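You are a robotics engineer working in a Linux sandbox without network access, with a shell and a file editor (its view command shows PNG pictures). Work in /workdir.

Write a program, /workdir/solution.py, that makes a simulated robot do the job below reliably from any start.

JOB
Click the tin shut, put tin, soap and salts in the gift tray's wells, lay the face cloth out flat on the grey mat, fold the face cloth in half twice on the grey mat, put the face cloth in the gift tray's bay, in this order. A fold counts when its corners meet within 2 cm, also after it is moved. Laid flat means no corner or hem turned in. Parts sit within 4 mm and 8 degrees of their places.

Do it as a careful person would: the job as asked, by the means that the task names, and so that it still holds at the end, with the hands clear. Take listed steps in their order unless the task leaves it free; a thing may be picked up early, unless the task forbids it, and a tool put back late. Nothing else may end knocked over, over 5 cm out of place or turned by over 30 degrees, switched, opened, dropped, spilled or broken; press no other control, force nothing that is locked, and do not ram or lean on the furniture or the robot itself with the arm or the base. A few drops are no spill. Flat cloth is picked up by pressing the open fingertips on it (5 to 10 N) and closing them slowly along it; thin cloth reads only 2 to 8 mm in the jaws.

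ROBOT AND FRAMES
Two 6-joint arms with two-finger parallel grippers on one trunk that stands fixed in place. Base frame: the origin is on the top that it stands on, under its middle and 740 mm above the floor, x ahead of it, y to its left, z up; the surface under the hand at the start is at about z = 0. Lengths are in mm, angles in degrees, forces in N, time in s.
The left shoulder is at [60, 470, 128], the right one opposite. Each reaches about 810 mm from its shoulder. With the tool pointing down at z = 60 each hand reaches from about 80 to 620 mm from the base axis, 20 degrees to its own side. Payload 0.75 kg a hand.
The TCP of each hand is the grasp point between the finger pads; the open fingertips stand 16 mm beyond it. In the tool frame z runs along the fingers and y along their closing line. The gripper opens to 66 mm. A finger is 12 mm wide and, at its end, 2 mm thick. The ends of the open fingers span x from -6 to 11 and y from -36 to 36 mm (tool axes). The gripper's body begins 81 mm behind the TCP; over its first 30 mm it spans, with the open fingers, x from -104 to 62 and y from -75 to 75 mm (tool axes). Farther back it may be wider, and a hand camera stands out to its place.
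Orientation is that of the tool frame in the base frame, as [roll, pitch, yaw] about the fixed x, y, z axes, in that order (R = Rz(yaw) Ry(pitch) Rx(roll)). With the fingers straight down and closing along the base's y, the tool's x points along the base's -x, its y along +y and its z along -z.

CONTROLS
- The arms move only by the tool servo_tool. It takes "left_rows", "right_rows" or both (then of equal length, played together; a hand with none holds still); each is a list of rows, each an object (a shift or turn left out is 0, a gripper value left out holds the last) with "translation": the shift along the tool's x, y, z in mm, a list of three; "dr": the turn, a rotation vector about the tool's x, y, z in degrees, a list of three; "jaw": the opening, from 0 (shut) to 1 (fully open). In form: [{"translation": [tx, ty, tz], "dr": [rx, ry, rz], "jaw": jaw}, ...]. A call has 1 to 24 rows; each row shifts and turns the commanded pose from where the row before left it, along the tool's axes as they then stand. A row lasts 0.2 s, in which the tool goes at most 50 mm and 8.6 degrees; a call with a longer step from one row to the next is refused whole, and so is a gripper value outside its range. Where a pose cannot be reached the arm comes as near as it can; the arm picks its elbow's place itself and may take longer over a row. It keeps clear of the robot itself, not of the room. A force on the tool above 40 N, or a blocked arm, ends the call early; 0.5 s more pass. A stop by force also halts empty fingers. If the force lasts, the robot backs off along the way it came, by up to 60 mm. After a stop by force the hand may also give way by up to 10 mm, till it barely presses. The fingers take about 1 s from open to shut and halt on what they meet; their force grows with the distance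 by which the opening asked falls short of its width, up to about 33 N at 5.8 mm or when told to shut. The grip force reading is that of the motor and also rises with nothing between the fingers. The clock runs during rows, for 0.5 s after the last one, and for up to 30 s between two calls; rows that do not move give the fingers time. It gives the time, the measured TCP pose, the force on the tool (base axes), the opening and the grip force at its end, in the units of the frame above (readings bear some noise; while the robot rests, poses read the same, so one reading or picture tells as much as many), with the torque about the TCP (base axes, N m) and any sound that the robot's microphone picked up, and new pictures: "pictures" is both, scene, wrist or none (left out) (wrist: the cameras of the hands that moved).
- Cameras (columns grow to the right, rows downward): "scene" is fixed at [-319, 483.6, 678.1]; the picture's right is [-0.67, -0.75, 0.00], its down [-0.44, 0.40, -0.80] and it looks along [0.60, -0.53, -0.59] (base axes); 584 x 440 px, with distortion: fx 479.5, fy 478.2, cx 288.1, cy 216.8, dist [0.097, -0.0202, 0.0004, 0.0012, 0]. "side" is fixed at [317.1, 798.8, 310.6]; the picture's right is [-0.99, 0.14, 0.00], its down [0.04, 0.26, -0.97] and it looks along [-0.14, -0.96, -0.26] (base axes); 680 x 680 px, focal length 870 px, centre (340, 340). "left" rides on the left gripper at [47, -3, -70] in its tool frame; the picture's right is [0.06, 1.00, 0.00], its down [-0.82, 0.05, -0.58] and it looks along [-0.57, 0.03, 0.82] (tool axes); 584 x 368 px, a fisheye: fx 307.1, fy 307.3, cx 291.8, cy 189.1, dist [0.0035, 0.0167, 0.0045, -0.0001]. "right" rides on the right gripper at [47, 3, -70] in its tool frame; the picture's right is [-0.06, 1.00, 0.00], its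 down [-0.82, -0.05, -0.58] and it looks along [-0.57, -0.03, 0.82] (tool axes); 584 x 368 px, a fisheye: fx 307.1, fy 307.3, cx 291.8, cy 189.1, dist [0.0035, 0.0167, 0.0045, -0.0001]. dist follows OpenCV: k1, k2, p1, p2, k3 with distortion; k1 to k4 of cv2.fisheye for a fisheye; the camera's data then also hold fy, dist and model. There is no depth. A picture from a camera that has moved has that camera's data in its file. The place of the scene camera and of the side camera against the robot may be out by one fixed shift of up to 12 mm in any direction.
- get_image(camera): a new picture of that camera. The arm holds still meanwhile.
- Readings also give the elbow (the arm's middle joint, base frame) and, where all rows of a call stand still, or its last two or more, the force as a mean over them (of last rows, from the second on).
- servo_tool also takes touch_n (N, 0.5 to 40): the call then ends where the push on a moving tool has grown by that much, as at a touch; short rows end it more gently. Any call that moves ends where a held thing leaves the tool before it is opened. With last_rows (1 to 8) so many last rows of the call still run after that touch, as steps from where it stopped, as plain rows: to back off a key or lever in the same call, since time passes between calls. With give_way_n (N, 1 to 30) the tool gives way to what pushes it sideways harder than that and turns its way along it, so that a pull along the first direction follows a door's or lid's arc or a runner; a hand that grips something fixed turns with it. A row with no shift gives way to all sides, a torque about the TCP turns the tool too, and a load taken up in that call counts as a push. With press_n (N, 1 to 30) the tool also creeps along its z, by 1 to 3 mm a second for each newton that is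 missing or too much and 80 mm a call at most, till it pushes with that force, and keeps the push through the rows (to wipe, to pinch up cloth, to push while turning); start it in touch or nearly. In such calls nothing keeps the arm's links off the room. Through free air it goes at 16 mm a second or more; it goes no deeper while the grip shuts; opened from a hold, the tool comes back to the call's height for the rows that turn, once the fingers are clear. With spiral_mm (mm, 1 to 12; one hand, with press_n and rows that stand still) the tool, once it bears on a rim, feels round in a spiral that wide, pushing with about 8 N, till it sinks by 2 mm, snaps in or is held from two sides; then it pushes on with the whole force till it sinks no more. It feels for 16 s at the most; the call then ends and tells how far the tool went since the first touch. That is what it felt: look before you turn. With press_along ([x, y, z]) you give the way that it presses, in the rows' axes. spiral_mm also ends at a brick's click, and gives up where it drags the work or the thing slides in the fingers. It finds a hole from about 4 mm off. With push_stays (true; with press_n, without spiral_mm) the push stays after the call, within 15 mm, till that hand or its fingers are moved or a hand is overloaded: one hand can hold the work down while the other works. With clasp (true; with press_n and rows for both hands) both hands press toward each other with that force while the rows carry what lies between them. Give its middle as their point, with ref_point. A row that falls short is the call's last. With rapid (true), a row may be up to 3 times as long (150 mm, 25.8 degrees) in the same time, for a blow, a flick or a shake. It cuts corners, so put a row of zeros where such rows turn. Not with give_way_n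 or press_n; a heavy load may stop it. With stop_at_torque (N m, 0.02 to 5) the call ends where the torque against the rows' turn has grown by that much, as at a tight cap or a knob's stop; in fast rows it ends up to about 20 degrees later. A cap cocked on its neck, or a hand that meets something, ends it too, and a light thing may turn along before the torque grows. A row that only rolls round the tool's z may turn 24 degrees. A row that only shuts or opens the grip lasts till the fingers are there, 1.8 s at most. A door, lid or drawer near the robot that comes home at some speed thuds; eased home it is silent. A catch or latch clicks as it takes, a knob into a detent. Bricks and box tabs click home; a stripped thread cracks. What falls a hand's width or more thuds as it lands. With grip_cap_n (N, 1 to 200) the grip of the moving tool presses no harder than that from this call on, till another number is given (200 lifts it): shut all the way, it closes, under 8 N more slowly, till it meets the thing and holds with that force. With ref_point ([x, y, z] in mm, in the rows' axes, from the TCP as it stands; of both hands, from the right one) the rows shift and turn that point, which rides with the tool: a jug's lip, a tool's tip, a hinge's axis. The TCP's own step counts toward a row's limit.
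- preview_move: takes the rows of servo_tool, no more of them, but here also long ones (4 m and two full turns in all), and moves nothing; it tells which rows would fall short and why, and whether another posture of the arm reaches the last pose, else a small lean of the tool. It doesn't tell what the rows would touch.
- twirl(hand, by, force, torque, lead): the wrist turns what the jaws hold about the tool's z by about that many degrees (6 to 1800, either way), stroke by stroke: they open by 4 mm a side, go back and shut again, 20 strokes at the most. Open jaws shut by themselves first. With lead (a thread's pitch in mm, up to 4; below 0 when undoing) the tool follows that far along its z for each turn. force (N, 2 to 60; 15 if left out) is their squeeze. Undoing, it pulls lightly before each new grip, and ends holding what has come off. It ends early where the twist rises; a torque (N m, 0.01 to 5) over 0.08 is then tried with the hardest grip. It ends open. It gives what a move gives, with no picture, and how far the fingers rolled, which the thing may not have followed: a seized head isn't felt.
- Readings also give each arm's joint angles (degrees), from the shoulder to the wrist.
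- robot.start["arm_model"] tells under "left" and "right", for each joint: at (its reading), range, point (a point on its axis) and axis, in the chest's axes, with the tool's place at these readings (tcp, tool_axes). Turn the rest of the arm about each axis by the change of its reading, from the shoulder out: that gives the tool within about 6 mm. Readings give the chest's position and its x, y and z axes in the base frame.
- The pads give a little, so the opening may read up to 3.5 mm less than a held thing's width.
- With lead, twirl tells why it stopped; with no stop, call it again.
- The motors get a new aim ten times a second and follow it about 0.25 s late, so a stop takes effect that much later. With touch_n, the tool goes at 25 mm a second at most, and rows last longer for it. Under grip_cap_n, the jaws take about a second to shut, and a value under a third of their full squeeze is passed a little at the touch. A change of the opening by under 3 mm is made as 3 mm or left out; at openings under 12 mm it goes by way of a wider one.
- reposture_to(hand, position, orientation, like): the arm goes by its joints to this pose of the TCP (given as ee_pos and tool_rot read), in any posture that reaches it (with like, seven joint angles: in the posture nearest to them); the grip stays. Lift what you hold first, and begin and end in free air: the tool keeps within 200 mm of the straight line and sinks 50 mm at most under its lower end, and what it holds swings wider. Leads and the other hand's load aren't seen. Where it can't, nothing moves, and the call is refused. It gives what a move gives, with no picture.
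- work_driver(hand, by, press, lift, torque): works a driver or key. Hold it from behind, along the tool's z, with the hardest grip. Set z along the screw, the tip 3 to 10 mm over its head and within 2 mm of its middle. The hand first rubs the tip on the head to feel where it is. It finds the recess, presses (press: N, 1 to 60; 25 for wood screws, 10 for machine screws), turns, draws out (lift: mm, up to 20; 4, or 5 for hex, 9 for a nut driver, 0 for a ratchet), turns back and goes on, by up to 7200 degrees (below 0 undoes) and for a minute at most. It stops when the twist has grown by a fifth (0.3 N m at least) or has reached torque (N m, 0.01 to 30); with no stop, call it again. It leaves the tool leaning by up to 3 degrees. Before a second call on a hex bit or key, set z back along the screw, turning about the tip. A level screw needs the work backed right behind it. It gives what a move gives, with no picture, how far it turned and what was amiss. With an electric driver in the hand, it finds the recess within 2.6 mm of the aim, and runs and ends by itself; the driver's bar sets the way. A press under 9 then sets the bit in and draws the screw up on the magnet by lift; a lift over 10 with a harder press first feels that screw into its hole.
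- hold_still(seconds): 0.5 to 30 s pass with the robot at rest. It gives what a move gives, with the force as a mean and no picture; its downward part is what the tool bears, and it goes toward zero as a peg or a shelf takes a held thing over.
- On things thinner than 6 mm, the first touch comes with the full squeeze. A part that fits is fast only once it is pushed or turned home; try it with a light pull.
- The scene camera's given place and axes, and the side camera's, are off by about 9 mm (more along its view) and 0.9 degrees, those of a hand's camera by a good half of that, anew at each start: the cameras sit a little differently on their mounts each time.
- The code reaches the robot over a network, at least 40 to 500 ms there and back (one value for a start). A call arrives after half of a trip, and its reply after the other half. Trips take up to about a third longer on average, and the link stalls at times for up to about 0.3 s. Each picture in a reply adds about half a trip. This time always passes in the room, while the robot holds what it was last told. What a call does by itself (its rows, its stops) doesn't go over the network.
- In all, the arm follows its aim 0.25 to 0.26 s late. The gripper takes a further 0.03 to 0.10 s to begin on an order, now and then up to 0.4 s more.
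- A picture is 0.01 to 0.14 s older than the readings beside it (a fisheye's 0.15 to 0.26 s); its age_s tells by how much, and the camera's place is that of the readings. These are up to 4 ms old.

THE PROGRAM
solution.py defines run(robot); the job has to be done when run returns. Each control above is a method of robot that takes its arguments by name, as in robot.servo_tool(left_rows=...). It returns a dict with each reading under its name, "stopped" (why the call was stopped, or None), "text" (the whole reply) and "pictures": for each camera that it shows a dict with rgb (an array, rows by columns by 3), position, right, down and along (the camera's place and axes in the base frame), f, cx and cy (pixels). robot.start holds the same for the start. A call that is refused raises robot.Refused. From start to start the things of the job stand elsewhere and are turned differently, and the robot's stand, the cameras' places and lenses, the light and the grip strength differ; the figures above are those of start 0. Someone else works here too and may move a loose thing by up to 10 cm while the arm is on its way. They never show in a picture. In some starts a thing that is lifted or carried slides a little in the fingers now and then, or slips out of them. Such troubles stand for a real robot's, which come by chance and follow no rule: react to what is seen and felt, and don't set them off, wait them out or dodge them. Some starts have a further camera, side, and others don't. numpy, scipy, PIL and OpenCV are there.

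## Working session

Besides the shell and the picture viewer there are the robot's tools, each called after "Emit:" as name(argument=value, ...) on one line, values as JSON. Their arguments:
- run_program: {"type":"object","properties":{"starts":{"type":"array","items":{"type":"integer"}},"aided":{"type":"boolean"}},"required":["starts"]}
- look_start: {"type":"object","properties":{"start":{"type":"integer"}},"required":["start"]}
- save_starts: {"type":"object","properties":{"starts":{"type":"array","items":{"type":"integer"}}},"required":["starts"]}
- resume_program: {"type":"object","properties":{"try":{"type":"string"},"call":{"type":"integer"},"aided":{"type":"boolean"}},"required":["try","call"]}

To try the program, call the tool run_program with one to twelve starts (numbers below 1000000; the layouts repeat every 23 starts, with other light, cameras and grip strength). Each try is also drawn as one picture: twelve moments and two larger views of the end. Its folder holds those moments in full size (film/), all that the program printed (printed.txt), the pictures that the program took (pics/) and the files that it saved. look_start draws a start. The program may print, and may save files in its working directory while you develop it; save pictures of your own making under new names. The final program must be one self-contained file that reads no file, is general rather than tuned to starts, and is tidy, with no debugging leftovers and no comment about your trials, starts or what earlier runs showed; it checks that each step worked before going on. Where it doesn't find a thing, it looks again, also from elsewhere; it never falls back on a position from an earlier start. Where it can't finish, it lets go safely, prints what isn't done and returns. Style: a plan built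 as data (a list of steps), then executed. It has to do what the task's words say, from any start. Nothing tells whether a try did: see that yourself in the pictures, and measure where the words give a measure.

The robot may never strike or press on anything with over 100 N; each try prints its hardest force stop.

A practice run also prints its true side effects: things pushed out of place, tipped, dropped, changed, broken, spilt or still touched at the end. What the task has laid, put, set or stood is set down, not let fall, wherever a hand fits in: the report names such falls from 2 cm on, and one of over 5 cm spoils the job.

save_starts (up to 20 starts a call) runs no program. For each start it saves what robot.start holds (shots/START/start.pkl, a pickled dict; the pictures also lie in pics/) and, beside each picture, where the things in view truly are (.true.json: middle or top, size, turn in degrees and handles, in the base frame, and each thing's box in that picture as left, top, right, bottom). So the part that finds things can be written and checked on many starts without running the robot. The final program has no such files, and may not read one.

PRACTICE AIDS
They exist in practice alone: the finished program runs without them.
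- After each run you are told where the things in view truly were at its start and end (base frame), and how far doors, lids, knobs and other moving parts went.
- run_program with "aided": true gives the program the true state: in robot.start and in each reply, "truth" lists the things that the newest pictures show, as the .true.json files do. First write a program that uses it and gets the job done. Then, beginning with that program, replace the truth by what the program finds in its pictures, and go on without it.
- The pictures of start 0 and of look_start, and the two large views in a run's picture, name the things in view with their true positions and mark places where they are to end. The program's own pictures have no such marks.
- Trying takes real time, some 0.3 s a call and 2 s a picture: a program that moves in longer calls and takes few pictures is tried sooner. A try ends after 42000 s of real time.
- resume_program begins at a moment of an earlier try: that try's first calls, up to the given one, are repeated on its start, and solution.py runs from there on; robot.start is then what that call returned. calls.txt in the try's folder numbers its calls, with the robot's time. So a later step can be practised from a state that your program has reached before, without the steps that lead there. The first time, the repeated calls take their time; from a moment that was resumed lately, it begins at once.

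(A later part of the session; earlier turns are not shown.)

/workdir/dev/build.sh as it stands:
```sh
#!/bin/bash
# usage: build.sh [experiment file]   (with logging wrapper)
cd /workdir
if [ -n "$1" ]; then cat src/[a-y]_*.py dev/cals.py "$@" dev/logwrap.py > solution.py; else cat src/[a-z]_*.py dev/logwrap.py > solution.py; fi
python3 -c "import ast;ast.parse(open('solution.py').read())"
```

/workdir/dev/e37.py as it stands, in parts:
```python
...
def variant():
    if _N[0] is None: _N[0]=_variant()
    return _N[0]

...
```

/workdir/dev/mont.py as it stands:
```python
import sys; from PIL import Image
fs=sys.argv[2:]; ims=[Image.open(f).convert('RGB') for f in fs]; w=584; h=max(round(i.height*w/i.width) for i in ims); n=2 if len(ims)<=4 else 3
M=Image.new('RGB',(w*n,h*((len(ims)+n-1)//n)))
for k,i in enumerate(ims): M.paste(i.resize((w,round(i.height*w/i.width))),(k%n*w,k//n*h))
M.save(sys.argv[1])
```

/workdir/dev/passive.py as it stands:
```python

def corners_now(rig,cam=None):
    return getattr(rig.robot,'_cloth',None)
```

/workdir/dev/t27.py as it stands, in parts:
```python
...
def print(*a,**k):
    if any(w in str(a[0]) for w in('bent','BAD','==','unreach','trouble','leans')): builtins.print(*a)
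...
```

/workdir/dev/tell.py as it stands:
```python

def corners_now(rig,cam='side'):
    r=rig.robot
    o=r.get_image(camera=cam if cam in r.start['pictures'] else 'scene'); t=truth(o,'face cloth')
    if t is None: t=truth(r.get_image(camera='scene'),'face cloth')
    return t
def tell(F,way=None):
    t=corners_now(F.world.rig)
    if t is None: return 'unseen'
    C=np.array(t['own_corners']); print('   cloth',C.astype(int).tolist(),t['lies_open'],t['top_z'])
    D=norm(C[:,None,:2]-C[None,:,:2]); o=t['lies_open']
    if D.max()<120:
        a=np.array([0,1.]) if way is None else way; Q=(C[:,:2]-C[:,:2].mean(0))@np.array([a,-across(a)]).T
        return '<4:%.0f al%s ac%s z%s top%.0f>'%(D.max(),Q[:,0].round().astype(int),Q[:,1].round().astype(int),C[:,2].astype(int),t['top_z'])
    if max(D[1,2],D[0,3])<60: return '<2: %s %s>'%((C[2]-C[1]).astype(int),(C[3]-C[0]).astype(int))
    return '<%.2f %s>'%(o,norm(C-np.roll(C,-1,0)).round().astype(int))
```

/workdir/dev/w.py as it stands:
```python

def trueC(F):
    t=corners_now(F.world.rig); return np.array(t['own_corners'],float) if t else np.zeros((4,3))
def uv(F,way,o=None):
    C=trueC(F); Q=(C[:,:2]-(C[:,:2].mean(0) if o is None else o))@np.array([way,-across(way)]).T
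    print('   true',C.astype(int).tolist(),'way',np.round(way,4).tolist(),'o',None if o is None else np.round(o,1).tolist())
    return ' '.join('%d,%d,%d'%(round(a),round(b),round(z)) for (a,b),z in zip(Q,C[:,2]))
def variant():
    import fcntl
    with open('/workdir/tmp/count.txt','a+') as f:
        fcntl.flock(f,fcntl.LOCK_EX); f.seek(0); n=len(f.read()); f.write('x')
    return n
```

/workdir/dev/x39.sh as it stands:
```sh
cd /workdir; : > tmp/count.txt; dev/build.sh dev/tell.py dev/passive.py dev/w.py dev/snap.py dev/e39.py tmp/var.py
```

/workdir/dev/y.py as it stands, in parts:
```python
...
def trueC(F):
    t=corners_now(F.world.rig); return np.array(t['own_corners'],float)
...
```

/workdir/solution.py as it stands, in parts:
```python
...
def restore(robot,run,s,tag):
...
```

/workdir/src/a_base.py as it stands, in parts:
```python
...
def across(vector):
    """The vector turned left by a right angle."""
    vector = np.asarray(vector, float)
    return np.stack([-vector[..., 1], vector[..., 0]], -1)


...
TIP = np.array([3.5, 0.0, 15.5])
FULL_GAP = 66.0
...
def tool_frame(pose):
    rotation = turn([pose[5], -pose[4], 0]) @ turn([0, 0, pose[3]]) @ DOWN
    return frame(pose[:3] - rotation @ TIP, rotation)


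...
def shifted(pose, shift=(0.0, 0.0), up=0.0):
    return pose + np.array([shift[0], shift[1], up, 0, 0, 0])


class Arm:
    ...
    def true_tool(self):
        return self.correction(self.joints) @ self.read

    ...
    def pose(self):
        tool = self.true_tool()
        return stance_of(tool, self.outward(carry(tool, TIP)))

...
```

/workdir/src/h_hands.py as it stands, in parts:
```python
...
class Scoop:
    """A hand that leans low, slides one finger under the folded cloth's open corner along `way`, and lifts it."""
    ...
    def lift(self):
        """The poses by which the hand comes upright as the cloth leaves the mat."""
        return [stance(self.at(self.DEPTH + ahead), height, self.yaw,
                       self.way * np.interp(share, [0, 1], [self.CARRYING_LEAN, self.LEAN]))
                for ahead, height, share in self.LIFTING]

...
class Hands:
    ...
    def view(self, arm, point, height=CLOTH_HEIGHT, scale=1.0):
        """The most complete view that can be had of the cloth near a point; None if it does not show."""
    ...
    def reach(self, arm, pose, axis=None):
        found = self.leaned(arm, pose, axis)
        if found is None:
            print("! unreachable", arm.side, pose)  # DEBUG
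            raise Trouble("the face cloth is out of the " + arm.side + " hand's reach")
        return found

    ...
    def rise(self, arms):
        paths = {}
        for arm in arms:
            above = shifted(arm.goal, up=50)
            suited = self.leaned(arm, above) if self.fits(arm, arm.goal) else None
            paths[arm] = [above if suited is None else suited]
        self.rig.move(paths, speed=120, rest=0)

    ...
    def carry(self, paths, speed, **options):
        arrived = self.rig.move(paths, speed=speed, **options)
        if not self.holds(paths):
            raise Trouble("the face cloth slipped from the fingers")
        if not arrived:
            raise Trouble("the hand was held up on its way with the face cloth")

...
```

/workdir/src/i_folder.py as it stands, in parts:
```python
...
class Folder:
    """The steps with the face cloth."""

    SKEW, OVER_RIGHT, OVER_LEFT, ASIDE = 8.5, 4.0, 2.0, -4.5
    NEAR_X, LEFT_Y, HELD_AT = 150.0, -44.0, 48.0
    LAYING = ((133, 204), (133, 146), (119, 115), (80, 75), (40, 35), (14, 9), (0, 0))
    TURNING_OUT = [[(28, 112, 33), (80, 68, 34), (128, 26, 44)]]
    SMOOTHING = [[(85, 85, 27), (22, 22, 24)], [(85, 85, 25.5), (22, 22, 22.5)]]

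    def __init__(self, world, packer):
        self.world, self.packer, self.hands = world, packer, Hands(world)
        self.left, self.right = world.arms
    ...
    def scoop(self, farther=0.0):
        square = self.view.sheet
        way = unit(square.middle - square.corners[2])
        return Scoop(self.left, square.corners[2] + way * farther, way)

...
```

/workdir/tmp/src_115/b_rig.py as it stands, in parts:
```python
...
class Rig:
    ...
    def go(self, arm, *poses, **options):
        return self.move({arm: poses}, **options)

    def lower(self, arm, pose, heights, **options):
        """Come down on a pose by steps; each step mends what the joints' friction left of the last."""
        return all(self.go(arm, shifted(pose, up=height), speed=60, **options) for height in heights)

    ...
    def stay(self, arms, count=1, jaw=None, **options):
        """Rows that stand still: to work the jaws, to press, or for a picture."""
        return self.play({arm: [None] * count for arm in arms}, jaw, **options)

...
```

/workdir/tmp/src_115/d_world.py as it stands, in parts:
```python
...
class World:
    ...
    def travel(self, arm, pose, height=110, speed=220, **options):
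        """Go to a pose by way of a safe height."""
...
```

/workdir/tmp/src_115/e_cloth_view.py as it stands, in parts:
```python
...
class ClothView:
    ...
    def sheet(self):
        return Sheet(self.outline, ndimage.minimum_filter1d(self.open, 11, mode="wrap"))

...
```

```bash
cd /workdir; T=stroked,slid,stack,bay python3 dev/t48.py 116 | cut -c1-330; for s in 748 749 750 751 752 753 754 755 756 757 758 759; do echo == $s; grep '^!' runs/116_start$s/trace.txt | sed -n '/stack/,$p' | grep -v square | cut -c1-170; done
```

```text
start variant         | fold1 R(s,x) L(s,x) | max c0-c1 | c2-c3 | mov-lie  z0 || bay max ...
748                 | 11  11   6 -10 || 22:  -8   6 |  8   8 |-12  -6 z22 || 22:  -6   2 |  8   9 |-11  -8 z23 || 22:  -7   4 |  8  10 |-12  -8 z22 || 22:  -7   4 |  8  10 |-12  -8 z22 || 24:  -7   3 |  6  11 |-14  -9 z27
749                 | 12  13   7  -9 || 12: -12   2 |  5   8 | -4   0 z21 ||  9:  -7   2 |  5   8 | -1   0 z23 || 10:  -8   5 |  6   7 | -2   1 z22 || 10:  -8   5 |  6   7 | -2   1 z22 || 22: -10   3 | 22  -5 |  4  -3 z28
750                 | 12   8  10  -8 || 22:  -3  11 | 11   7 |-15  -3 z23 || 22:  -4  10 | 10   7 |-15  -4 z23 || 23:  -5  11 | 10   7 |-16  -5 z23 || 23:  -5  12 | 10   7 |-16  -4 z23 || 24: -10  13 |  6   9 |-16  -5 z37 could not put the face cloth in the bay: the face cloth was not caught in all its layers
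751                 | 12  11   9 -11 || 25:  -3  12 | 11   8 |-15  -6 z23 || 25:  -3  11 |  9  10 |-15  -8 z24 || 25:  -6  13 |  9  10 |-16  -6 z23 || 25:  -6  13 |  9  10 |-16  -6 z23 || 23: -10  14 |  7  14 |-14  -4 z42
752                 | 11   8   8 -12 || 18:  -9   6 |  9   9 | -9  -0 z22 || 18:  -8   1 |  8  10 | -8  -4 z23 || 19:  -9   2 |  8  11 | -8  -4 z23 || 19:  -9   2 |  8  11 | -8  -4 z23 || 22: -11  -1 | 15   5 | -5  -9 z32
753                 | 17  14  11 -14 could not fold the face cloth in half again: the face cloth was not caught in all its layers could not fold the face cloth in half again: the face cloth was not caught in all its layers could not fold the face cloth in half again: the face cloth was not caught in all its layers could not fold
754                 | 11  11   7  -6 || 18:  -8   9 |  8   4 |-10  -2 z23 || 16:  -6   4 |  7   5 | -8  -6 z24 || 16:  -6   6 |  7   6 | -8  -4 z24 || 16:  -6   6 |  7   6 | -8  -4 z24 || 18:  -9   5 |  9   2 | -9  -4 z31
755                 | 11   9   5 -11 || 20:  -6   9 |  6   7 |-14  -1 z23 || 19:  -5   8 |  6   9 |-14  -2 z23 || 21:  -8  10 |  6   8 |-14  -2 z23 || 21:  -8  11 |  6   8 |-14  -2 z23 || 25: -10  13 | 13   8 |-14  -0 z30
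756                 | 16  11   9 -14 || 17:  -8   8 | 10  12 |  6   6 z22 || 17:  -7   5 | 10  13 |  6   5 z22 || 17:  -8   7 | 10  13 |  6   5 z22 || 17:  -8   7 | 10  12 |  6   4 z22 || 26:  -9   6 | 25   5 |  9   4 z23 could not put the face cloth in the bay: the face cloth was not caught in all its layers
757                 | 14  15   9  -9 || 13:  -2  12 | 10   7 | -6   0 z21 || 13:  -2   8 |  8   7 | -5  -2 z21 || 12:  -3   8 |  8   7 | -6  -2 z21 || 12:  -3   8 |  8   7 | -6  -2 z21 || 19:  -6   6 | 19   2 | -4  -4 z27
758                 | 11  12   6  -3 || 16: -11  12 |  6   2 | -6   2 z23 || 14: -10  10 |  7   1 | -4   2 z24 || 16: -11  10 |  7   2 | -5   2 z24 || 36: -11  11 | 25 -21 |  5 -11 z35 || 23: -13   8 | 23  -5 |  1  -2 z31 could not put the face cloth in the bay: the face cloth was not caught in all its layers could not put the f
759                 |  9   8   4 -10 || 14: -11   5 |  5   8 |  3   8 z22 || 14: -12   3 |  5   8 |  2   6 z22 || 14: -12   4 |  5   8 |  2   6 z22 || 14: -12   3 |  5   8 |  2   6 z22 || 16: -13   1 | 14   2 |  2   4 z27
== 748
!  stack [ 179. -109.] -48 [  1. -10.] <4:22 al[-10  -3  10   2] ac[-2 -6  9 -1] z[22 12 10  6] top38>
!  low [-0. -1.  1. -0. -0. -0.]
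!  under [-3. -6.] 1 [-2. 10.  3.] <4:25 al[-8  0  8  1] ac[-6 -9 13  3] z[32 24 23 18] top38>
!  took 8.4 <4:27 al[-8  0  8  0] ac[ -8 -10  14   5] z[47 42 39 35] top47>
!  hang 8.4 <4:27 al[-11  -2   9   3] ac[ -6 -10  12   2] z[244 245 234 233] top245> [ 255.  158.  223. -121.   11.   -7.] [ 141.  226.   19. -121.   11.   -7.]
!  laid 8.7 <4:27 al[-12  -5  13   3] ac[-1 -8  9  0] z[65 67 56 56] top67>
!  free <4:24 al[-10  -3  10   4] ac[-3 -6 10 -1] z[27 17 16 11] top42>
!  bay <4:24 al[-10  -3  10   4] ac[-3 -6 10 -1] z[27 17 16 11] top42> [ 2. -6.]
== 749
!  stack [187. -98.] -57 [-2. -3.] <4:10 al[-5  3  4 -2] ac[ 3 -2  3 -4] z[22 15  9  4] top39>
!  low [ 0. -0.  1. -0.  0. -0.]
!  under [-15.  -7.] 1 [ 2. -5.  0.] <4:27 al[  0  10   6 -16] ac[-2 -6  4  3] z[25 22 15  3] top39>
!  took 7.6 <4:29 al[  2  10   6 -18] ac[-2 -6  4  5] z[43 40 34 21] top43>
!  hang 7.0 <4:16 al[-2  5  6 -9] ac[ 1 -2  4 -2] z[242 246 236 213] top246> [ 265.   87.  223. -187.   -1.  -13.] [ 280.  219.   19. -187.   -1.  -13.]
!  laid 7.3 <4:14 al[-3  4  2 -3] ac[-2  0  8 -6] z[55 59 50 25] top59>
!  free <4:22 al[ -3   7   9 -13] ac[ 0 -3 -1  4] z[28 20 14  9] top38>
!  bay <4:22 al[ -3   7   9 -13] ac[ 0 -3 -1  4] z[28 20 14  9] top38> [-12. -12.]
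== 750
!  stack [ 181. -118.] -46 [ 10. -14.] <4:23 al[-10  -5  13   3] ac[ 4 -8  6 -1] z[23 13 11  5] top39>
!  low [-1.  0.  1.  0. -0.  0.]
!  under [-48.  -6.] 3 [-0. -5. -1.] <4:23 al[-10  -5  13   3] ac[ 4 -8  6 -1] z[23 13 11  5] top39>
!  took 0.0 <4:23 al[-10  -5  13   3] ac[ 4 -8  6 -1] z[23 13 11  5] top39>
! could not put the face cloth in the bay: the face cloth was not caught in all its layers
!  stack [ 178. -114.] -47 [ 13. -18.] <4:23 al[-10  -5  13   3] ac[ 4 -8  6 -1] z[23 13 11  5] top39>
!  low [ 0.  0.  1.  0. -0. -0.]
!  under [-3. -9.] 3 [-3.  9.  3.] <4:24 al[-9 -4 12  2] ac[  2 -10   8   0] z[28 23 21 16] top39>
!  took 8.8 <4:28 al[-8 -4 10  2] ac[ -2 -13  11   3] z[39 39 37 31] top39>
!  hang 8.8 <4:28 al[-9 -6 11  3] ac[ -2 -11  11   1] z[226 233 228 223] top233> [ 351.  205.  223. -169.    3.  -13.] [ 325.  336.   19. -169.    3.  -13.]
!  laid 9.5 <4:30 al[-7  0  3  3] ac[ -7 -13  17   4] z[48 54 52 47] top54>
!  free <4:24 al[-13  -3  11   5] ac[ 4 -9  7 -2] z[37 28 34 23] top43>
!  bay <4:24 al[-13  -3  11   5] ac[ 4 -9  7 -2] z[37 28 34 23] top43> [ 3. -0.]
!  tray off [ -3.1 -37. ] 146.3
!  tray off [-0.9 -2.1] 145.5
== 751
!  stack [ 177. -115.] -46 [  7. -10.] <4:25 al[-11  -5  12   3] ac[  3 -10   8  -2] z[23 11 12  9] top37>
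!  low [ 1. -1. -0. -0.  0.  0.]
!  under [-4. -8.] 2 [-3. 13.  7.] <4:26 al[-10  -3  13   0] ac[  1 -12   9   1] z[33 25 22 17] top37>
!  took 8.4 <4:32 al[-8 -2 12 -1] ac[ -3 -15  14   5] z[40 39 34 30] top40>
!  hang 8.4 <4:30 al[-10  -4  12   2] ac[ -2 -12  13   2] z[232 239 227 224] top239> [ 301.  125.  223. -181.   -0.  -13.] [ 303.  258.   19. -181.   -0.  -13.]
!  laid 8.7 <4:31 al[-5  5  0  1] ac[ -8 -14  18   4] z[56 64 56 51] top64>
!  free <4:23 al[-12  -2  10   3] ac[ 5 -9  9 -5] z[42 33 40 29] top42>
!  bay <4:23 al[-12  -2  10   3] ac[ 5 -9  9 -5] z[42 33 40 29] top42> [-1.  5.]
!  tray off [  -1.4 -153.7] 44.2
!  tray off [-3.3 -6.3] 42.5
== 752
!  stack [ 177. -110.] -50 [  1. -14.] <4:19 al[-9  0  8  0] ac[-1 -3  7 -4] z[23 15 10  5] top40>
!  low [ 0. -1.  1. -0.  0. -0.]
!  under [-2. -5.] 2 [-3. 10.  4.] <4:18 al[-6  4  8 -5] ac[-4 -6  8  4] z[33 27 19 13] top40>
!  took 8.2 <4:19 al[-4  4  7 -7] ac[-7 -8  7  7] z[44 41 35 27] top44>
!  hang 8.2 <4:19 al[-7  1  8 -3] ac[-4 -5  8  2] z[237 238 229 218] top238> [ 264.  166.  223. -146.    7.  -11.] [ 190.  276.   19. -146.    7.  -11.]
!  laid 8.6 <4:21 al[-8  0  8  0] ac[-5 -5  9  2] z[61 62 55 42] top62>
!  free <4:22 al[-8  3 10 -5] ac[-5 -4  7  2] z[32 20 15 10] top43>
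!  bay <4:22 al[-8  3 10 -5] ac[-5 -4  7  2] z[32 20 15 10] top43> [ 6. -1.]
== 753
== 754
!  stack [ 173. -115.] -47 [ 2. -5.] <4:16 al[-7 -1  8  1] ac[ 1 -5  5 -1] z[24 16 11  7] top37>
!  low [ 0. -1. -0. -0. -0.  0.]
!  under [-3. -6.] 2 [-2. 10.  5.] <4:18 al[-8  0  8  0] ac[-2 -8  7  2] z[38 33 26 19] top38>
!  took 9.1 <4:18 al[-6  2  8 -3] ac[ -4 -10   6   8] z[48 44 40 32] top48>
!  hang 9.1 <4:18 al[-8  0  8  1] ac[-1 -7  7  2] z[241 243 236 226] top243> [ 412.  136.  223. -133.    9.   -9.] [ 315.  228.   19. -133.    9.   -9.]
!  laid 9.8 <4:18 al[-9 -2  8  3] ac[ 0 -6  6  0] z[65 69 62 52] top69>
!  free <4:18 al[-9  0  9  0] ac[ 1 -4  3  1] z[31 23 18 11] top42>
!  bay <4:18 al[-9  0  9  0] ac[ 1 -4  3  1] z[31 23 18 11] top42> [-2.  2.]
== 755
!  stack [ 182. -118.] -46 [  5. -11.] <4:21 al[-11  -3  10   4] ac[ 5 -6  5 -3] z[23 16 12  5] top39>
!  low [ 0.  1. -1.  0. -0. -0.]
!  under [-3. -7.] 2 [-3. 10.  5.] <4:19 al[-9 -1 10  1] ac[ 2 -8  6 -1] z[34 31 26 20] top40>
!  took 9.4 <4:20 al[-8 -1 11 -1] ac[-1 -9  6  4] z[42 42 38 31] top42>
!  hang 9.4 <4:20 al[-9 -2 10  2] ac[ 0 -6  6  0] z[237 244 237 229] top244> [ 250.  214.  223. -113.   12.   -5.] [ 127.  267.   19. -113.   12.   -5.]
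!  laid 10.3 <4:19 al[-8 -5 11  3] ac[ 4 -5  2 -1] z[55 63 59 49] top63>
!  free <4:25 al[-12  -2  13   0] ac[ 6 -7  4 -4] z[30 22 18 11] top45>
!  bay <4:25 al[-12  -2  13   0] ac[ 6 -7  4 -4] z[30 22 18 11] top45> [-3.  1.]
== 756
!  stack [170. -87.] -50 [ 2. -5.] <4:18 al[ 0  7  2 -9] ac[ 6 -1  4 -9] z[22 14  8  5] top44>
!  low [ 1. -0.  8. -1. -0. -0.]
!  under [-54.   1.] 10 [-1. -2.  3.] <4:18 al[-1  7  2 -8] ac[  6   0   4 -10] z[22 14  8  5] top44>
!  took 0.0 <4:18 al[-1  7  2 -8] ac[  6   0   4 -10] z[22 14  8  5] top44>
! could not put the face cloth in the bay: the face cloth was not caught in all its layers
!  slid 10 <4:17 al[-1  7  2 -8] ac[ 6 -1  4 -9] z[22 14  8  5] top44>
!  stack [185. -99.] -52 [-3. -5.] <4:17 al[-1  7  2 -8] ac[ 6 -1  4 -8] z[22 14  8  5] top44>
!  low [ 0. -0.  1. -0. -0. -0.]
!  under [-1. -2.] 0 [-2. 10.  4.] <4:25 al[  2  10   4 -15] ac[ 2 -4  2  0] z[33 30 21 13] top45>
!  took 8.4 <4:29 al[  4  10   4 -18] ac[ 2 -4  2  2] z[50 48 39 29] top50>
!  hang 8.4 <4:16 al[-2  5  5 -9] ac[ 5  0  1 -6] z[243 250 238 219] top250> [ 346.  158.  223. -132.   10.   -9.] [ 247.  247.   19. -132.   10.   -9.]
!  laid 8.7 <4:15 al[-1  4  5 -9] ac[ 6 -1  0 -5] z[67 74 62 43] top74>
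!  free <4:26 al[  0   9   8 -17] ac[ 5 -1  1 -4] z[23 15  9  9] top46>
!  bay <4:26 al[  0   9   8 -17] ac[ 5 -1  1 -4] z[23 15  9  9] top46> [-0.  1.]
!  tray off [  6.7 -74.1] 93.3
!  tray off [2.2 5.7] 91.4
== 757
!  stack [ 191. -112.] -47 [ 6. -6.] <4:12 al[-4 -1  7 -1] ac[ 3 -5  4 -3] z[21 15 10  5] top38>
!  low [ 2.  0.  0.  0.  0. -0.]
!  under [ -4. -10.] 2 [-3. 10.  6.] <4:21 al[ -1   2  10 -11] ac[ 0 -8  2  4] z[31 28 20 12] top38>
!  took 8.5 <4:21 al[  0   3   9 -12] ac[-2 -8  4  6] z[45 41 34 25] top45>
!  hang 8.5 <4:18 al[-4  1 10 -7] ac[ 2 -5  4 -1] z[240 242 234 218] top242> [ 289.  202.  223. -127.   10.   -8.] [ 182.  282.   19. -127.   10.   -8.]
!  laid 9.0 <4:16 al[-5 -1 11 -5] ac[ 3 -5  2 -1] z[62 65 57 40] top65>
!  free <4:19 al[-5  1 11 -8] ac[ 1 -5  3  1] z[27 20 15  9] top43>
!  bay <4:19 al[-5  1 11 -8] ac[ 1 -5  3  1] z[27 20 15  9] top43> [-4.  3.]
== 758
!  stack [ 160. -103.] -42 [13. -4.] <4:15 al[-8  3  5  0] ac[ 6 -5  0 -1] z[24 15 10  4] top39>
!  took 50.4 <4:15 al[-8  2  6  0] ac[ 6 -5  0 -1] z[24 15 10  4] top39>
! could not put the face cloth in the bay: the face cloth was not caught in all its layers
!  slid 10 <4:16 al[-8  3  6 -1] ac[ 6 -4  0 -2] z[24 15 10  4] top39>
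!  stack [ 169. -103.] -45 [11. -9.] <4:16 al[-8  3  6 -1] ac[ 6 -4  0 -2] z[24 15 10  4] top39>
!  low [ 0.  1. -0.  0.  0.  0.]
!  under [-3. -7.] 1 [-3.  9.  4.] <4:33 al[ -3   8   8 -14] ac[ -1 -11   0  13] z[29 24 19  3] top39>
!  took 7.5 <4:35 al[ -2   8   8 -14] ac[ -4 -12   0  15] z[44 46 37 21] top46>
! could not put the face cloth in the bay: the face cloth was not caught in all its layers
!  stack [ 169. -109.] -43 [24. -8.] <4:38 al[ -2   9  10 -16] ac[ -2 -12  -4  17] z[35 21 15 13] top38>
!  low [-1. -1.  4. -0. -0. -1.]
!  under [-54.  -2.] 1 [-2.  4.  9.] <4:38 al[ -2   8  10 -16] ac[ -2 -12  -4  17] z[35 21 15 13] top38>
!  took 0.0 <4:37 al[ -2   8  10 -15] ac[ -2 -12  -4  17] z[33 15 11 13] top37>
! could not put the face cloth in the bay: the face cloth was not caught in all its layers
!  stack [ 170. -110.] -43 [22. -7.] <4:36 al[ -3   8  10 -15] ac[  0 -11  -5  16] z[35 21 15 13] top37>
!  low [-0. -0. -0.  0. -0. -0.]
!  under [-4. -7.] 0 [-2.  9.  4.] <4:35 al[ -4   8  10 -15] ac[ -1 -11  -4  16] z[36 26 21 13] top37>
!  took 8.7 <4:30 al[ -3   6  10 -13] ac[-2 -9 -3 14] z[46 48 41 23] top48>
!  hang 8.4 <4:16 al[-6  2  9 -6] ac[ 1 -3 -1  3] z[239 249 242 211] top249> [308. 184. 223. -99.  13.  -2.] [177. 206.  19. -99.  13.  -2.]
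!  laid 9.0 <4:14 al[-4 -1  6 -2] ac[ 4 -2 -6  4] z[62 73 66 34] top73>
!  free <4:23 al[ -6   7  11 -12] ac[ 3 -5 -2  3] z[31 18 12  9] top41>
!  bay <4:23 al[ -6   7  11 -12] ac[ 3 -5 -2  3] z[31 18 12  9] top41> [-1.  5.]
== 759
!  stack [ 176. -114.] -49 [ 0. -9.] <4:14 al[-5  7  1 -4] ac[ 4  1  1 -7] z[22 17  9  5] top46>
!  low [-0.  1. -1. -0. -0.  0.]
!  under [-0. -4.] 2 [-2.  9.  4.] <4:20 al[ -2  10   2 -10] ac[ 2 -2 -1  0] z[36 33 24 16] top46>
!  took 8.3 <4:22 al[  0  10   2 -12] ac[ 1 -2 -1  1] z[49 48 40 32] top49>
!  hang 8.3 <4:14 al[-3  6  4 -6] ac[ 3  3 -2 -5] z[245 252 242 229] top252> [ 320.  134.  223. -167.    3.  -13.] [ 290.  264.   19. -167.    3.  -13.]
!  laid 8.6 <4:11 al[-5  2  4 -2] ac[ 1  4  0 -6] z[65 73 63 49] top73>
!  free <4:16 al[-6  7  6 -8] ac[ 2  1 -1 -3] z[27 23 16 10] top48>
!  bay <4:16 al[-6  7  6 -8] ac[ 2  1 -1 -3] z[27 23 16 10] top48> [-4.  1.]
```

```bash
cd /workdir; T=stroked python3 dev/t48.py 94 96 104 | cut -c1-200; for s in 750 756 758; do echo == $s; grep -A4 '^!  stack' runs/116_start$s/trace.txt | head -0; awk '/^!  stack/{c++} c>=1' runs/116_start$s/trace.txt | grep '^#' | head -4 | cut -c1-380; done; grep '^!' runs/116_start753/trace.txt | sed -n '/plan/,$p' | cut -c1-200 | head -40
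```

```text
start variant         | fold1 R(s,x) L(s,x) | max c0-c1 | c2-c3 | mov-lie  z0 || bay max ...
502                 | 10  12   4  -8 || 12:  -6  10 |  4   6 | -6   0 z23 || 10:  -6   8 |  4   7 | -5  -2 z24
527                 | 13  14   9 -10 || 20:  -6  14 | 10   9 |-12  -2 z28 || 18:  -3   8 |  9   9 | -9  -6 z27
550                 |  7   8   1  -7 || 16: -15   5 |  2   6 | -6   2 z23 || 15: -15   2 |  2   6 | -6   0 z25
601                 | 12  12   6 -10 || 20:  -7  14 |  8  10 |-12  -2 z28 || 19:  -3  10 |  8   9 |-10  -4 z27
602                 |  6   4   1  -8 || 15: -15  -1 |  3   7 |  3   5 z21 || 15: -15  -2 |  2   7 |  2   4 z21
603                 | 12   4  11 -15 || 17:  -9   4 | 11  13 | -5   2 z25 || 17:  -9   2 | 11  13 | -5   0 z26
604                 | 12   7   5 -13 || 15: -15   4 |  5  10 | -1   2 z27 || 14: -14   1 |  4  11 |  0   1 z25
605                 |  9   8   4 -11 || 16: -15   4 |  6   9 | -2   4 z24 || 15: -14   4 |  5   9 | -2   4 z24
606                 |  9   6   5  -9 || 15: -13   3 |  6   8 |  2   6 z21 || 15: -13   1 |  6   8 |  2   6 z21
607                 |  8   8   4  -8 || 15: -13   9 |  4   5 | -6  -1 z24 || 15: -13   8 |  4   5 | -6  -2 z23
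703                 | 12  13   8 -12 || 20: -12  10 |  9  12 |  0  10 z23 || 17: -12   6 |  8  11 |  0   8 z21
706                 | 12   6   7 -13 || 13:  -9   2 |  7  10 | -5   4 z22 || 13:  -8   2 |  6  10 | -5   2 z24
621 crease          |  8   7   6 -10 || 14: -14   2 |  6   8 |  0   2 z21 || 13: -13   1 |  6   8 | -0   2 z22 trouble the face cloth was not caught in all its layers
622 corner          |  8   7   5  -8 || 16: -15   2 |  5   6 | -1  10 z25 || 16: -16   1 |  5   6 | -2   8 z24
623 crease          |  8   8   7  -6 || 16: -16   5 |  6   4 | -2   6 z22 || 16: -16   0 |  5   4 | -2   4 z23
624 crease          | 10   9   5 -10 || 12:  -9   4 |  7   9 | -3   4 z25 || 12:  -9   3 |  5  10 | -3   4 z23
625 crease          |  7   6   2  -9 || 18: -16   0 |  4   8 |  2  10 z22 || 18: -16   0 |  3   8 |  2  10 z22
626 crease          | 10   7   9  -9 || 24: -16   7 | 10   7 | -6  15 z24 || 19:  -8   3 | 10   8 | -3  14 z28
627 crease          | 10   7   5 -12 || 12:  -8   5 |  6  10 |  2   4 z21 || 11: -10   2 |  6  10 |  2   2 z21
628 corner          |  7   3   1  -7 || 14: -13   3 |  2   5 |  4   7 z21 || 14: -13   2 |  2   6 |  4   6 z21
630 crease          |  5   3   0  -6 || 15: -15   0 |  0   5 |  4   6 z21 || 15: -15   0 |  0   5 |  4   6 z21
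631 corner          |  7   7   4  -5 || 14: -14   4 |  5   4 |  2   4 z21 || 14: -14   1 |  5   3 |  2   3 z22
632 crease          |  9   7   4 -12 || 13: -10   6 |  4  12 | -4   2 z24 || 13:  -8   3 |  4  12 | -4  -0 z24
633 corner          | 10   9   4 -11 || 18: -14   4 |  4  10 | -6   8 z23 || 16: -13   1 |  4  10 | -6   6 z23
724 lean            | 10  10   4 -12 || 13: -10   8 |  6  10 | -4   2 z23 || 12: -10   4 |  5  10 | -4   1 z24
725 lean            |  3   6   1  -6 || 17: -17   1 |  1   4 | -7   2 z22 || 19: -18   2 |  2   4 |-10  -2 z23
726 lean            |  7   6   2  -9 || 12: -10   5 |  4   7 |  0   1 z22 || 10: -10   0 |  2   8 |  0   0 z22
727 lean            |  7   6   5  -4 || 21: -15  -1 |  5   3 | 11  -5 z19 || 22: -15   0 |  6  -1 |  8 -12 z19
728 lean            | 12  10   6 -13 || 14:  -8   7 |  8  11 | -6  -3 z23 || 16:  -8   3 |  7  12 | -6  -6 z24
729 lean            |  6   2   3  -4 || 16: -16   1 |  4   3 |  0   9 z26 || 15: -16  -2 |  4   3 |  0   6 z25
730 lean            | 14  11   7 -16 || 18: -11  10 |  7  14 | -1   6 z24 || 16: -14   3 |  6  14 | -2   4 z25
731 lean            | 12   6   6 -16 || 21:  -9   4 |  7  14 |-11  -2 z21 || 21:  -8   0 |  7  15 |-10  -6 z21
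732 lean            | 11  10   6 -12 || 15:  -7   9 |  7   9 | -3   5 z23 || 15: -10  -2 |  7  10 | -4  -2 z24
733 lean            |  7  -3   3  -5 || 18: -17  -5 |  3   4 | -3   4 z22 || 21: -16 -13 |  3   4 | -2   0 z22
734 lean            | 11  10   7  -9 || 19:  -8   6 |  7   8 |-10  -4 z22 || 22:  -8   2 |  8   6 |-12  -6 z22
735 lean            | 11  12   6 -10 || 16:  -5  14 |  7   8 | -9   2 z22 || 18:  -6   1 |  6   8 |-10  -6 z22
== 750
#198 t557.8 w1046 L [ 171.7 -115.6   86.2] F[-0. -1.  3.] g49.6/0  
#199 t559.6 w1048 L [ 170.1 -116.7   45.2] F[-1.  0.  3.] g49.6/0  
#200 t560.7 w1049 L [ 169.6 -114.9   35.9] F[-0.  0.  3.] g49.6/0  
#201 t563.1 w1051 L [ 170.9 -123.8   34.4] F[-0. -5. -1.] g49.3/0  stops so far: 1, the hardest at 40 N | stopped in row 8 (left hand): the force on the tool passed its limit at 40 N (the readings are from after the stop); the commanded pose is now the measured one
== 756
#233 t617.1 w1173 L [152.4 -81.7  82.6] F[-1. -1.  2.] g50.2/0  
#234 t618.6 w1174 L [153.6 -83.6  43.4] F[-2.  0.  3.] g50.2/0  
#235 t619.4 w1175 L [154.2 -83.7  43. ] F[-0. -1.  2.] g50.2/0  left hand out of reach, approached as far as the arm can: row 1 (row 1: the arm would meet the robot's body; short by 7.0 mm and 0.0 degrees)
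#236 t620.2 w1176 L [154.1 -83.2  41.7] F[-1. -2.  3.] g50.2/0  left hand out of reach, approached as far as the arm can: row 1 (row 1: the arm would meet the robot's body; short by 0.0 mm and 0.0 degrees)
== 758
#173 t498.2 w971 L [ 143.  -103.9   85.7] F[-2. -0.  3.] g50.4/0  
#174 t500.0 w973 L [ 141.9 -102.1   55.5] F[-0.  0.  4.] g50.4/0  left hand out of reach, approached as far as the arm can: row 4 (row 4: the arm would meet the robot's body; short by 9.0 mm and 0.0 degrees)
#175 t501.1 w973 L [ 141.9 -102.    55.2] F[-0. -0.  3.] g50.4/0  left hand out of reach, approached as far as the arm can: row 1 (row 1: the arm would meet the robot's body; short by 21.0 mm and 1.0 degrees)
#176 t502.9 w975 L [ 141.8 -101.9   54.6] F[-0. -0.  3.] g50.4/0  
!  plan 37 [(16, 45, 4), (0, 45, 8)] 4,-276,3 -272,-273,4 -274,2,3 2,-1,5
!  corner [-3.3 -0.9]
!  corner [-3.5  0.3]
!  took [3.8, 8.6] [array([ -2., -11.,   2.]), array([-3.,  2.,  2.])] -20,-277,3 -264,-267,8 -262,-9,10 -21,1,5
!  taut [array([387.1, -61.4,   3.9]), array([ 387.8, -283.4,    8. ])] 4,-272,3 -241,-266,14 -239,0,13 2,5,5
!  corner [-2.4  5.7]
!  corner [-1.3  5.8]
!  apex ['41.7', '40.8'] 1,-277,3 -153,-271,107 -153,-2,102 0,0,5
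!  down [array([1., 1., 1.]), array([ 2., -0.,  0.])] 1,-277,3 -59,-259,36 -51,3,40 0,0,4
!  open 1,-277,3 -28,-239,59 -20,5,37 0,0,4
!  done 1,-277,3 15,-260,12 -14,11,12 0,0,5 <0.51 [ 24 273  19 277]>
!  strip [283. 140. 290. 139.] 10.4
!  lined [  0. -19.] [ -1. -14.] <0.52 [ 25 272  19 277]>
!  strip [286. 141. 290. 137.] 8.7
!  plan 11 [(0, 45, 4)] -289,4,3 -272,-11,12 -1,9,12 -13,-4,5
!  corner [-8.7 -3.6]
! could not fold the face cloth in half again: the face cloth was not caught in all its layers
!  square [285. 141. 291. 138.] 8.8
!  strip [285. 141. 291. 138.] 8.8
!  plan 12 [(0, 45, 4)] -291,1,3 -273,-13,12 -3,9,12 -14,-5,5
!  corner [-8.9 -4.2]
! could not fold the face cloth in half again: the face cloth was not caught in all its layers
!  square [286. 141. 289. 139.] 8.5
!  strip [286. 141. 289. 139.] 8.5
!  plan 13 [(0, 45, 4)] -290,5,3 -273,-10,12 -2,9,12 -13,-4,5
!  corner [-6.7 -4.8]
! could not fold the face cloth in half again: the face cloth was not caught in all its layers
!  square [285. 141. 291. 136.] 8.7
!  strip [285. 141. 291. 136.] 8.7
!  plan 12 [(0, 45, 4)] -291,3,3 -274,-12,12 -2,9,12 -14,-5,5
!  corner [-10.3  -4. ]
! could not fold the face cloth in half again: the face cloth was not caught in all its layers
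!  square [285. 141. 292. 138.] 9.1
!  strip [285. 141. 292. 138.] 9.1
!  plan 12 [(0, 45, 4)] -292,0,3 -274,-14,12 -3,9,12 -14,-5,5
!  corner [-8.9 -3.6]
! could not fold the face cloth in half again: the face cloth was not caught in all its layers
! not done: fold the face cloth in half again; smooth the folded face cloth; bring the face cloth into the left hand's reach; put the face cloth in the bay; have the gift tray where it stood; have the
```

```bash
cd /workdir
sed -i 's/SKEW, OVER_RIGHT, OVER_LEFT, ASIDE = 8.5, 4.0, 2.0, -4.5/SKEW, OVER_RIGHT, OVER_LEFT, ASIDE = 7.2, 5.5, -2.5, -2.2/' src/i_folder.py
grep -H "snap 11" runs/116_start*/trace.txt; grep -A8 "snap 11" runs/116_start749/trace.txt | grep '^#' | cut -c1-300;  grep -A14 "snap 11" runs/116_start757/trace.txt | grep '^#' | cut -c1-300; tail -12 runs/116_start757/calls.txt | cut -c1-150; awk '/^!  plan/{c++} c==2' runs/116_start753/trace.txt | head -14 | cut -c1-330
```

```text
runs/116_start748/trace.txt:   snap 11 171
runs/116_start749/trace.txt:   snap 11 164
runs/116_start750/trace.txt:   snap 11 197
runs/116_start750/trace.txt:   snap 11 223
runs/116_start751/trace.txt:   snap 11 186
runs/116_start752/trace.txt:   snap 11 176
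runs/116_start754/trace.txt:   snap 11 172
runs/116_start755/trace.txt:   snap 11 183
runs/116_start756/trace.txt:   snap 11 232
runs/116_start756/trace.txt:   snap 11 254
runs/116_start757/trace.txt:   snap 11 189
runs/116_start758/trace.txt:   snap 11 172
runs/116_start758/trace.txt:   snap 11 196
runs/116_start758/trace.txt:   snap 11 213
runs/116_start758/trace.txt:   snap 11 231
runs/116_start759/trace.txt:   snap 11 178
#165 t415.7 w913 L [209.6 -91.3 166.7] F[ 3. -9. -2.] g49.6/0  
#166 t418.5 w915 L [193.4 -81.8  87.2] F[-1. -1.  3.] g49.6/0  
#167 t419.9 w917 L [195.6 -82.9  49. ] F[-1. -3.  3.] g49.6/0  
#168 t420.8 w918 L [196.  -83.1  39.3] F[ 0. -1.  3.] g49.6/0  
#169 t423.5 w927 L [ 211.8 -118.9   35. ] F[ 2. -5.  0.] g49.6/0  stops so far: 1, the hardest at 40 N | stopped in row 11 (left hand): the force on the tool passed its limit at 40 N (the readings are from after the stop); the commanded pose is now the measured one
#190 t559.2 w1045 L [ 211.8 -105.9  164.4] F[  2. -12.   0.] g50.5/0  
#191 t562.3 w1048 L [ 189.8 -103.    87.8] F[ 1. -0.  2.] g50.5/0  
#192 t563.9 w1049 L [ 193.  -102.1   47.1] F[ 0. -1.  2.] g50.5/0  
#193 t565.0 w1050 L [ 194.1 -102.2   36.2] F[-0.  0.  3.] g50.5/0  
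#194 t568.0 w1055 L [ 220.  -144.9   34. ] F[-3. 10.  6.] g50.2/0  
#195 t570.3 w1076 L [ 230.1 -141.5   30.3] F[-1.  5.  2.] g8.5/29  
#196 t574.2 w1113 L [190.2 -99.  217.4] F[ 2. -7. -3.] g8.5/29  
194 568.0 s servo_tool
195 570.3 s servo_tool
196 574.2 s servo_tool
197 578.5 s servo_tool
198 583.1 s servo_tool
199 586.6 s servo_tool
200 588.1 s servo_tool
201 593.8 s servo_tool
202 597.0 s servo_tool
203 600.0 s servo_tool
204 601.5 s servo_tool
205 606.2 s servo_tool
!  plan 11 [(0, 45, 4)] -289,4,3 -272,-11,12 -1,9,12 -13,-4,5
#164 t446.5 w733 R [ 178.  -308.3   78.3] F[ 1. -0.  4.] g59.5/0  
#165 t448.0 w735 R [ 178.3 -308.6   60.5] F[2. 1. 2.] g59.5/0 ['right'] 
!  corner [-8.7 -3.6]
#166 t449.3 w736 R [ 170.  -313.4   39.9] F[1. 0. 4.] g59.5/0  
#167 t450.2 w738 R [ 170.2 -314.2   31.3] F[-0.  1.  4.] g59.5/0  
#168 t452.0 w744 R [ 171.  -314.5   24.4] F[1. 1. 4.] g59.5/0  right hand out of reach, approached as far as the arm can: row 5 (row 5: the arm would meet the robot's body; short by 0.0 mm and 0.0 degrees)
! could not fold the face cloth in half again: the face cloth was not caught in all its layers
#169 t453.9 w748 R [ 167.  -312.7  111. ] F[ 0.  1. -4.] g59.5/0  
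#170 t459.5 w752 R [ 262.7 -405.8  227.5] F[-5. -1. -5.] g59.5/0  
#171 t460.6 w753 R [ 265.  -412.7  234.4] F[-2. -0. -5.] g59.5/0  
#172 t461.8 w753 L [272.  421.5 230.5] F[-4.  1. -4.] g39.8/0  
#173 t467.4 w758 R [ 226.8 -220.6  345.6] F[-3. -4. -6.] g65.5/0  
#174 t469.7 w760 R [ 218.9 -171.8  374.7] F[-2. -6. -8.] g65.5/0 ['right'] 
```

```bash
cd /workdir; cat > dev/e40.py <<'EOF'

def show(F,sc,tag,C0):
    C=trueC(F); K=np.array([sc.way,across(sc.way)]).T; arm=F.left; p=arm.pose()
    tip=(p[:2]-sc.at(0)[:2])@K; D=np.c_[(C[:,:2]-sc.corner)@K,C[:,2]]
    print('! %s tip%s z%.1f F%s'%(tag,tip.round(),p[2]-sc.at(0)[2],arm.force.round()),'in',D[:,0].round().astype(int),'side',D[:,1].round().astype(int),'z',D[:,2].astype(int))
def trial(F,lean=55,gap=50,path=(),speed=55,pics=False,skim=0.5,aside=0,lay=True,back=15,press=2):
    H,W,arm=F.hands,F.world,F.left; rig=W.rig; Scoop.LEAN,Scoop.GAP=lean,gap; sc=F.scoop(); side=across(sc.way)
    rig.robot.get_image(camera='scene'); C0=trueC(F); way=across(F.view.sheet.ahead); Q=rel(F,way)
    at=lambda d,s=0,h=0: shifted(sc.at(d,h),side*(s+aside))
    W.travel(arm,at(-back,0,50),height=150,jaw=gap,rest=0); rig.lower(arm,at(-back),(12,3),rest=0)
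    rig.stay([arm],5,press_n=press,press_along=(-tool_frame(at(0))[2,:3]).tolist()); z=arm.pose()[2]-at(0)[2]+skim; show(F,sc,'touch',C0)
    for seg in path:
        rig.go(arm,*[at(d,s,z+h) for d,s,h in seg],speed=speed,rest=2 if pics else 1,**({'pictures':'wrist'} if pics else {})); show(F,sc,'at',C0)
    rig.stay([arm],4,jaw=0,pictures='wrist'); show(F,sc,'took %.1f'%arm.gap,C0)
    C=trueC(F); T=arm.true_tool(); print('! stick',((carry(T,TIP)-C)@T[:3,2]).round())
    if not lay: return
    H.carry({arm:[H.reach(arm,p) for p in sc.lift()]},90); end=shifted(sc.lift()[-1],-sc.way*30+[-20,50],13-212)
    H.carry({arm:[H.reach(arm,shifted(end,sc.way*r,z)) for r,z in F.LAYING]},90); rig.stay([arm],5,jaw=FULL_GAP); H.rise([arm])
    rig.robot.get_image(camera='scene'); d=rel(F,way)-Q; print('! free d0%s d12%s d3%s'%(d[0].round(),(d[1]-d[2]).round(),d[3].round()),tell(F,way))
def rel(F,way):
    C=trueC(F); B=C[:,:2]@np.array([way,-across(way)]).T; return B-B[1:3].mean(0)
def run(robot):
    key,v=TODO[variant()]; print('! V',key); F=restore(robot,*key)
    try: trial(F,**v)
    except Trouble as e: print('! trouble',e)
ECHO=2500
EOF
sed 's/e39/e40/' dev/x39.sh > dev/x40.sh
cat > tmp/var.py <<'EOF'
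TODO=[((116,757,'11'),dict(pics=True,lay=False,path=[[(d,0,0)] for d in (0,8,16,24,32,40,55,48,40,32)]))]
EOF
bash dev/x40.sh
```

```text
(no output)
```

Emit:
resume_program(try="116_start757", call=189, aided=true)

```text
start 757: the program ran to its end; ended at 586 s after 17 calls; force stops 0; side effects: face cloth is still touched; picture: runs/117_start757/film.png
truly, at the start (base frame, mm): scrub tin middle [278.0, 207.0, 23.0], turned -171.0 degrees; soap bar middle [167.0, 285.0, 20.0], turned -179.0 degrees; bath salt tube middle [180.0, 190.0, 37.0], turned -171.0 degrees; tin lid middle [261.0, 302.0, 12.0], turned -171.0 degrees; face cloth middle [271.0, -425.0, 22.0], its own corners [[253.0, -497.0, 7.0], [325.0, -427.0, 3.0], [278.0, -285.0, 3.0], [186.0, -492.0, 5.0]], 33% lying open; grey mat top [135.0, -160.0, 0.0], turned 90.0 degrees; gift tray's bay top [221.0, 252.0, 6.0], turned -171.0 degrees; gift tray middle [227.0, 211.0, 12.0], turned -171.0 degrees
truly, at the end (base frame, mm): scrub tin middle [310.0, 116.0, 29.0], turned -177.0 degrees; soap bar middle [236.0, 105.0, 28.0], turned -171.0 degrees; bath salt tube middle [168.0, 94.0, 37.0], turned -173.0 degrees; tin lid middle [310.0, 116.0, 44.0], turned -172.0 degrees; face cloth middle [261.0, -184.0, 14.0], its own corners [[201.0, -129.0, 42.0], [194.0, -125.0, 39.0], [207.0, -120.0, 37.0], [200.0, -131.0, 31.0]], 27% lying open; grey mat top [135.0, -160.0, 0.0], turned 90.0 degrees; gift tray's bay top [221.0, 251.0, 6.0], turned -171.0 degrees; gift tray middle [227.0, 211.0, 12.0], turned -171.0 degrees; cotton bud pot middle [625.0, -430.0, 48.0], turned -75.0 degrees; jar candle middle [615.0, -550.0, 45.0], turned -100.0 degrees
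wall 96 s | ! V (116, 757, '11') / ! touch tip[-14.   1.] z2.0 F[-1.  5.  7.] in [14  6  6  7] side [ 0 -4  8 -3] z [21 15 10  5] / ! at tip[-1. -3.] z2.1 F[-2.  8.  3.] in [14  6  6  7] side [ 0 -4  8 -3] z [21 15 10  5] / ! at tip[ 7. -1.] z2.0 F[-1.  7.  2.] in [14  6  6  8] side [ 0 -4  8 -3] z [21 16 10  6] / ! at tip[17.  3.] z2.3 F[-2.  9.  2.] in [15  7  8 11] side [ 0 -5  9 -2] z [25 20 14 10] / ! at tip[24. -2.] z2.1 F[-0.  8.  3.] in [15  7 10 13] side [-2 -5  7 -4] z [28 24 18 13] / ! at tip[31. -2.] z2.1 F[-2.  9.  4.] in [16  8 13 19] side [-1 -5  7 -4] z [31 27 19 14] / ! at tip[39. -2.] z2.3 F[-3.  9.  4.] in [18 10 15 20] side [ 0 -4  8 -2] z [36 33 25 18] / ! at tip[55. -1.] z2.1 F[-2. 10.  4.] in [21 14 18 23] side [-1 -5  8 -2] z [45 42 34 25] / ! at tip[51.  3.] z1.9 F[  1. -12.  -0.] in [19 11 13 19] side [ 0 -3 11  1] z [43 40 33 25] / ! at tip[43.  5.] z1.9 F[  3. -10.  -2.] in [18  9 12 15] side [-2 -5 10 -2] z [40 37 30 23] / ! at tip[34.  5.] z2.1 F[  3. -11.  -2.] in [16  9 11 13] side [-2 -5  9 -2] z [35 32 26 19] / ! took 8.8 tip[27. -3.] z-0.2 F[ 0. -6.  0.] in [19 12 17 20] side [-4 -7  6 -6] z [42 39 37 31] / ! stick [31. 35. 30. 24.]
```

```bash
cd /workdir; ls runs/117_start757/pics; python3 dev/mont.py tmp/m.png $(ls runs/117_start757/pics/*_left.png | tail -11 | sed -n '1p;2p;3p;4p;5p;6p;7p;10p;11p')
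```

```text
232_left.json
232_left.png
233_scene.json
233_scene.png
239_left.json
239_left.png
240_left.json
240_left.png
241_left.json
241_left.png
242_left.json
242_left.png
243_left.json
243_left.png
244_left.json
244_left.png
245_left.json
245_left.png
246_left.json
246_left.png
247_left.json
247_left.png
248_left.json
248_left.png
250_left.json
250_left.png
```

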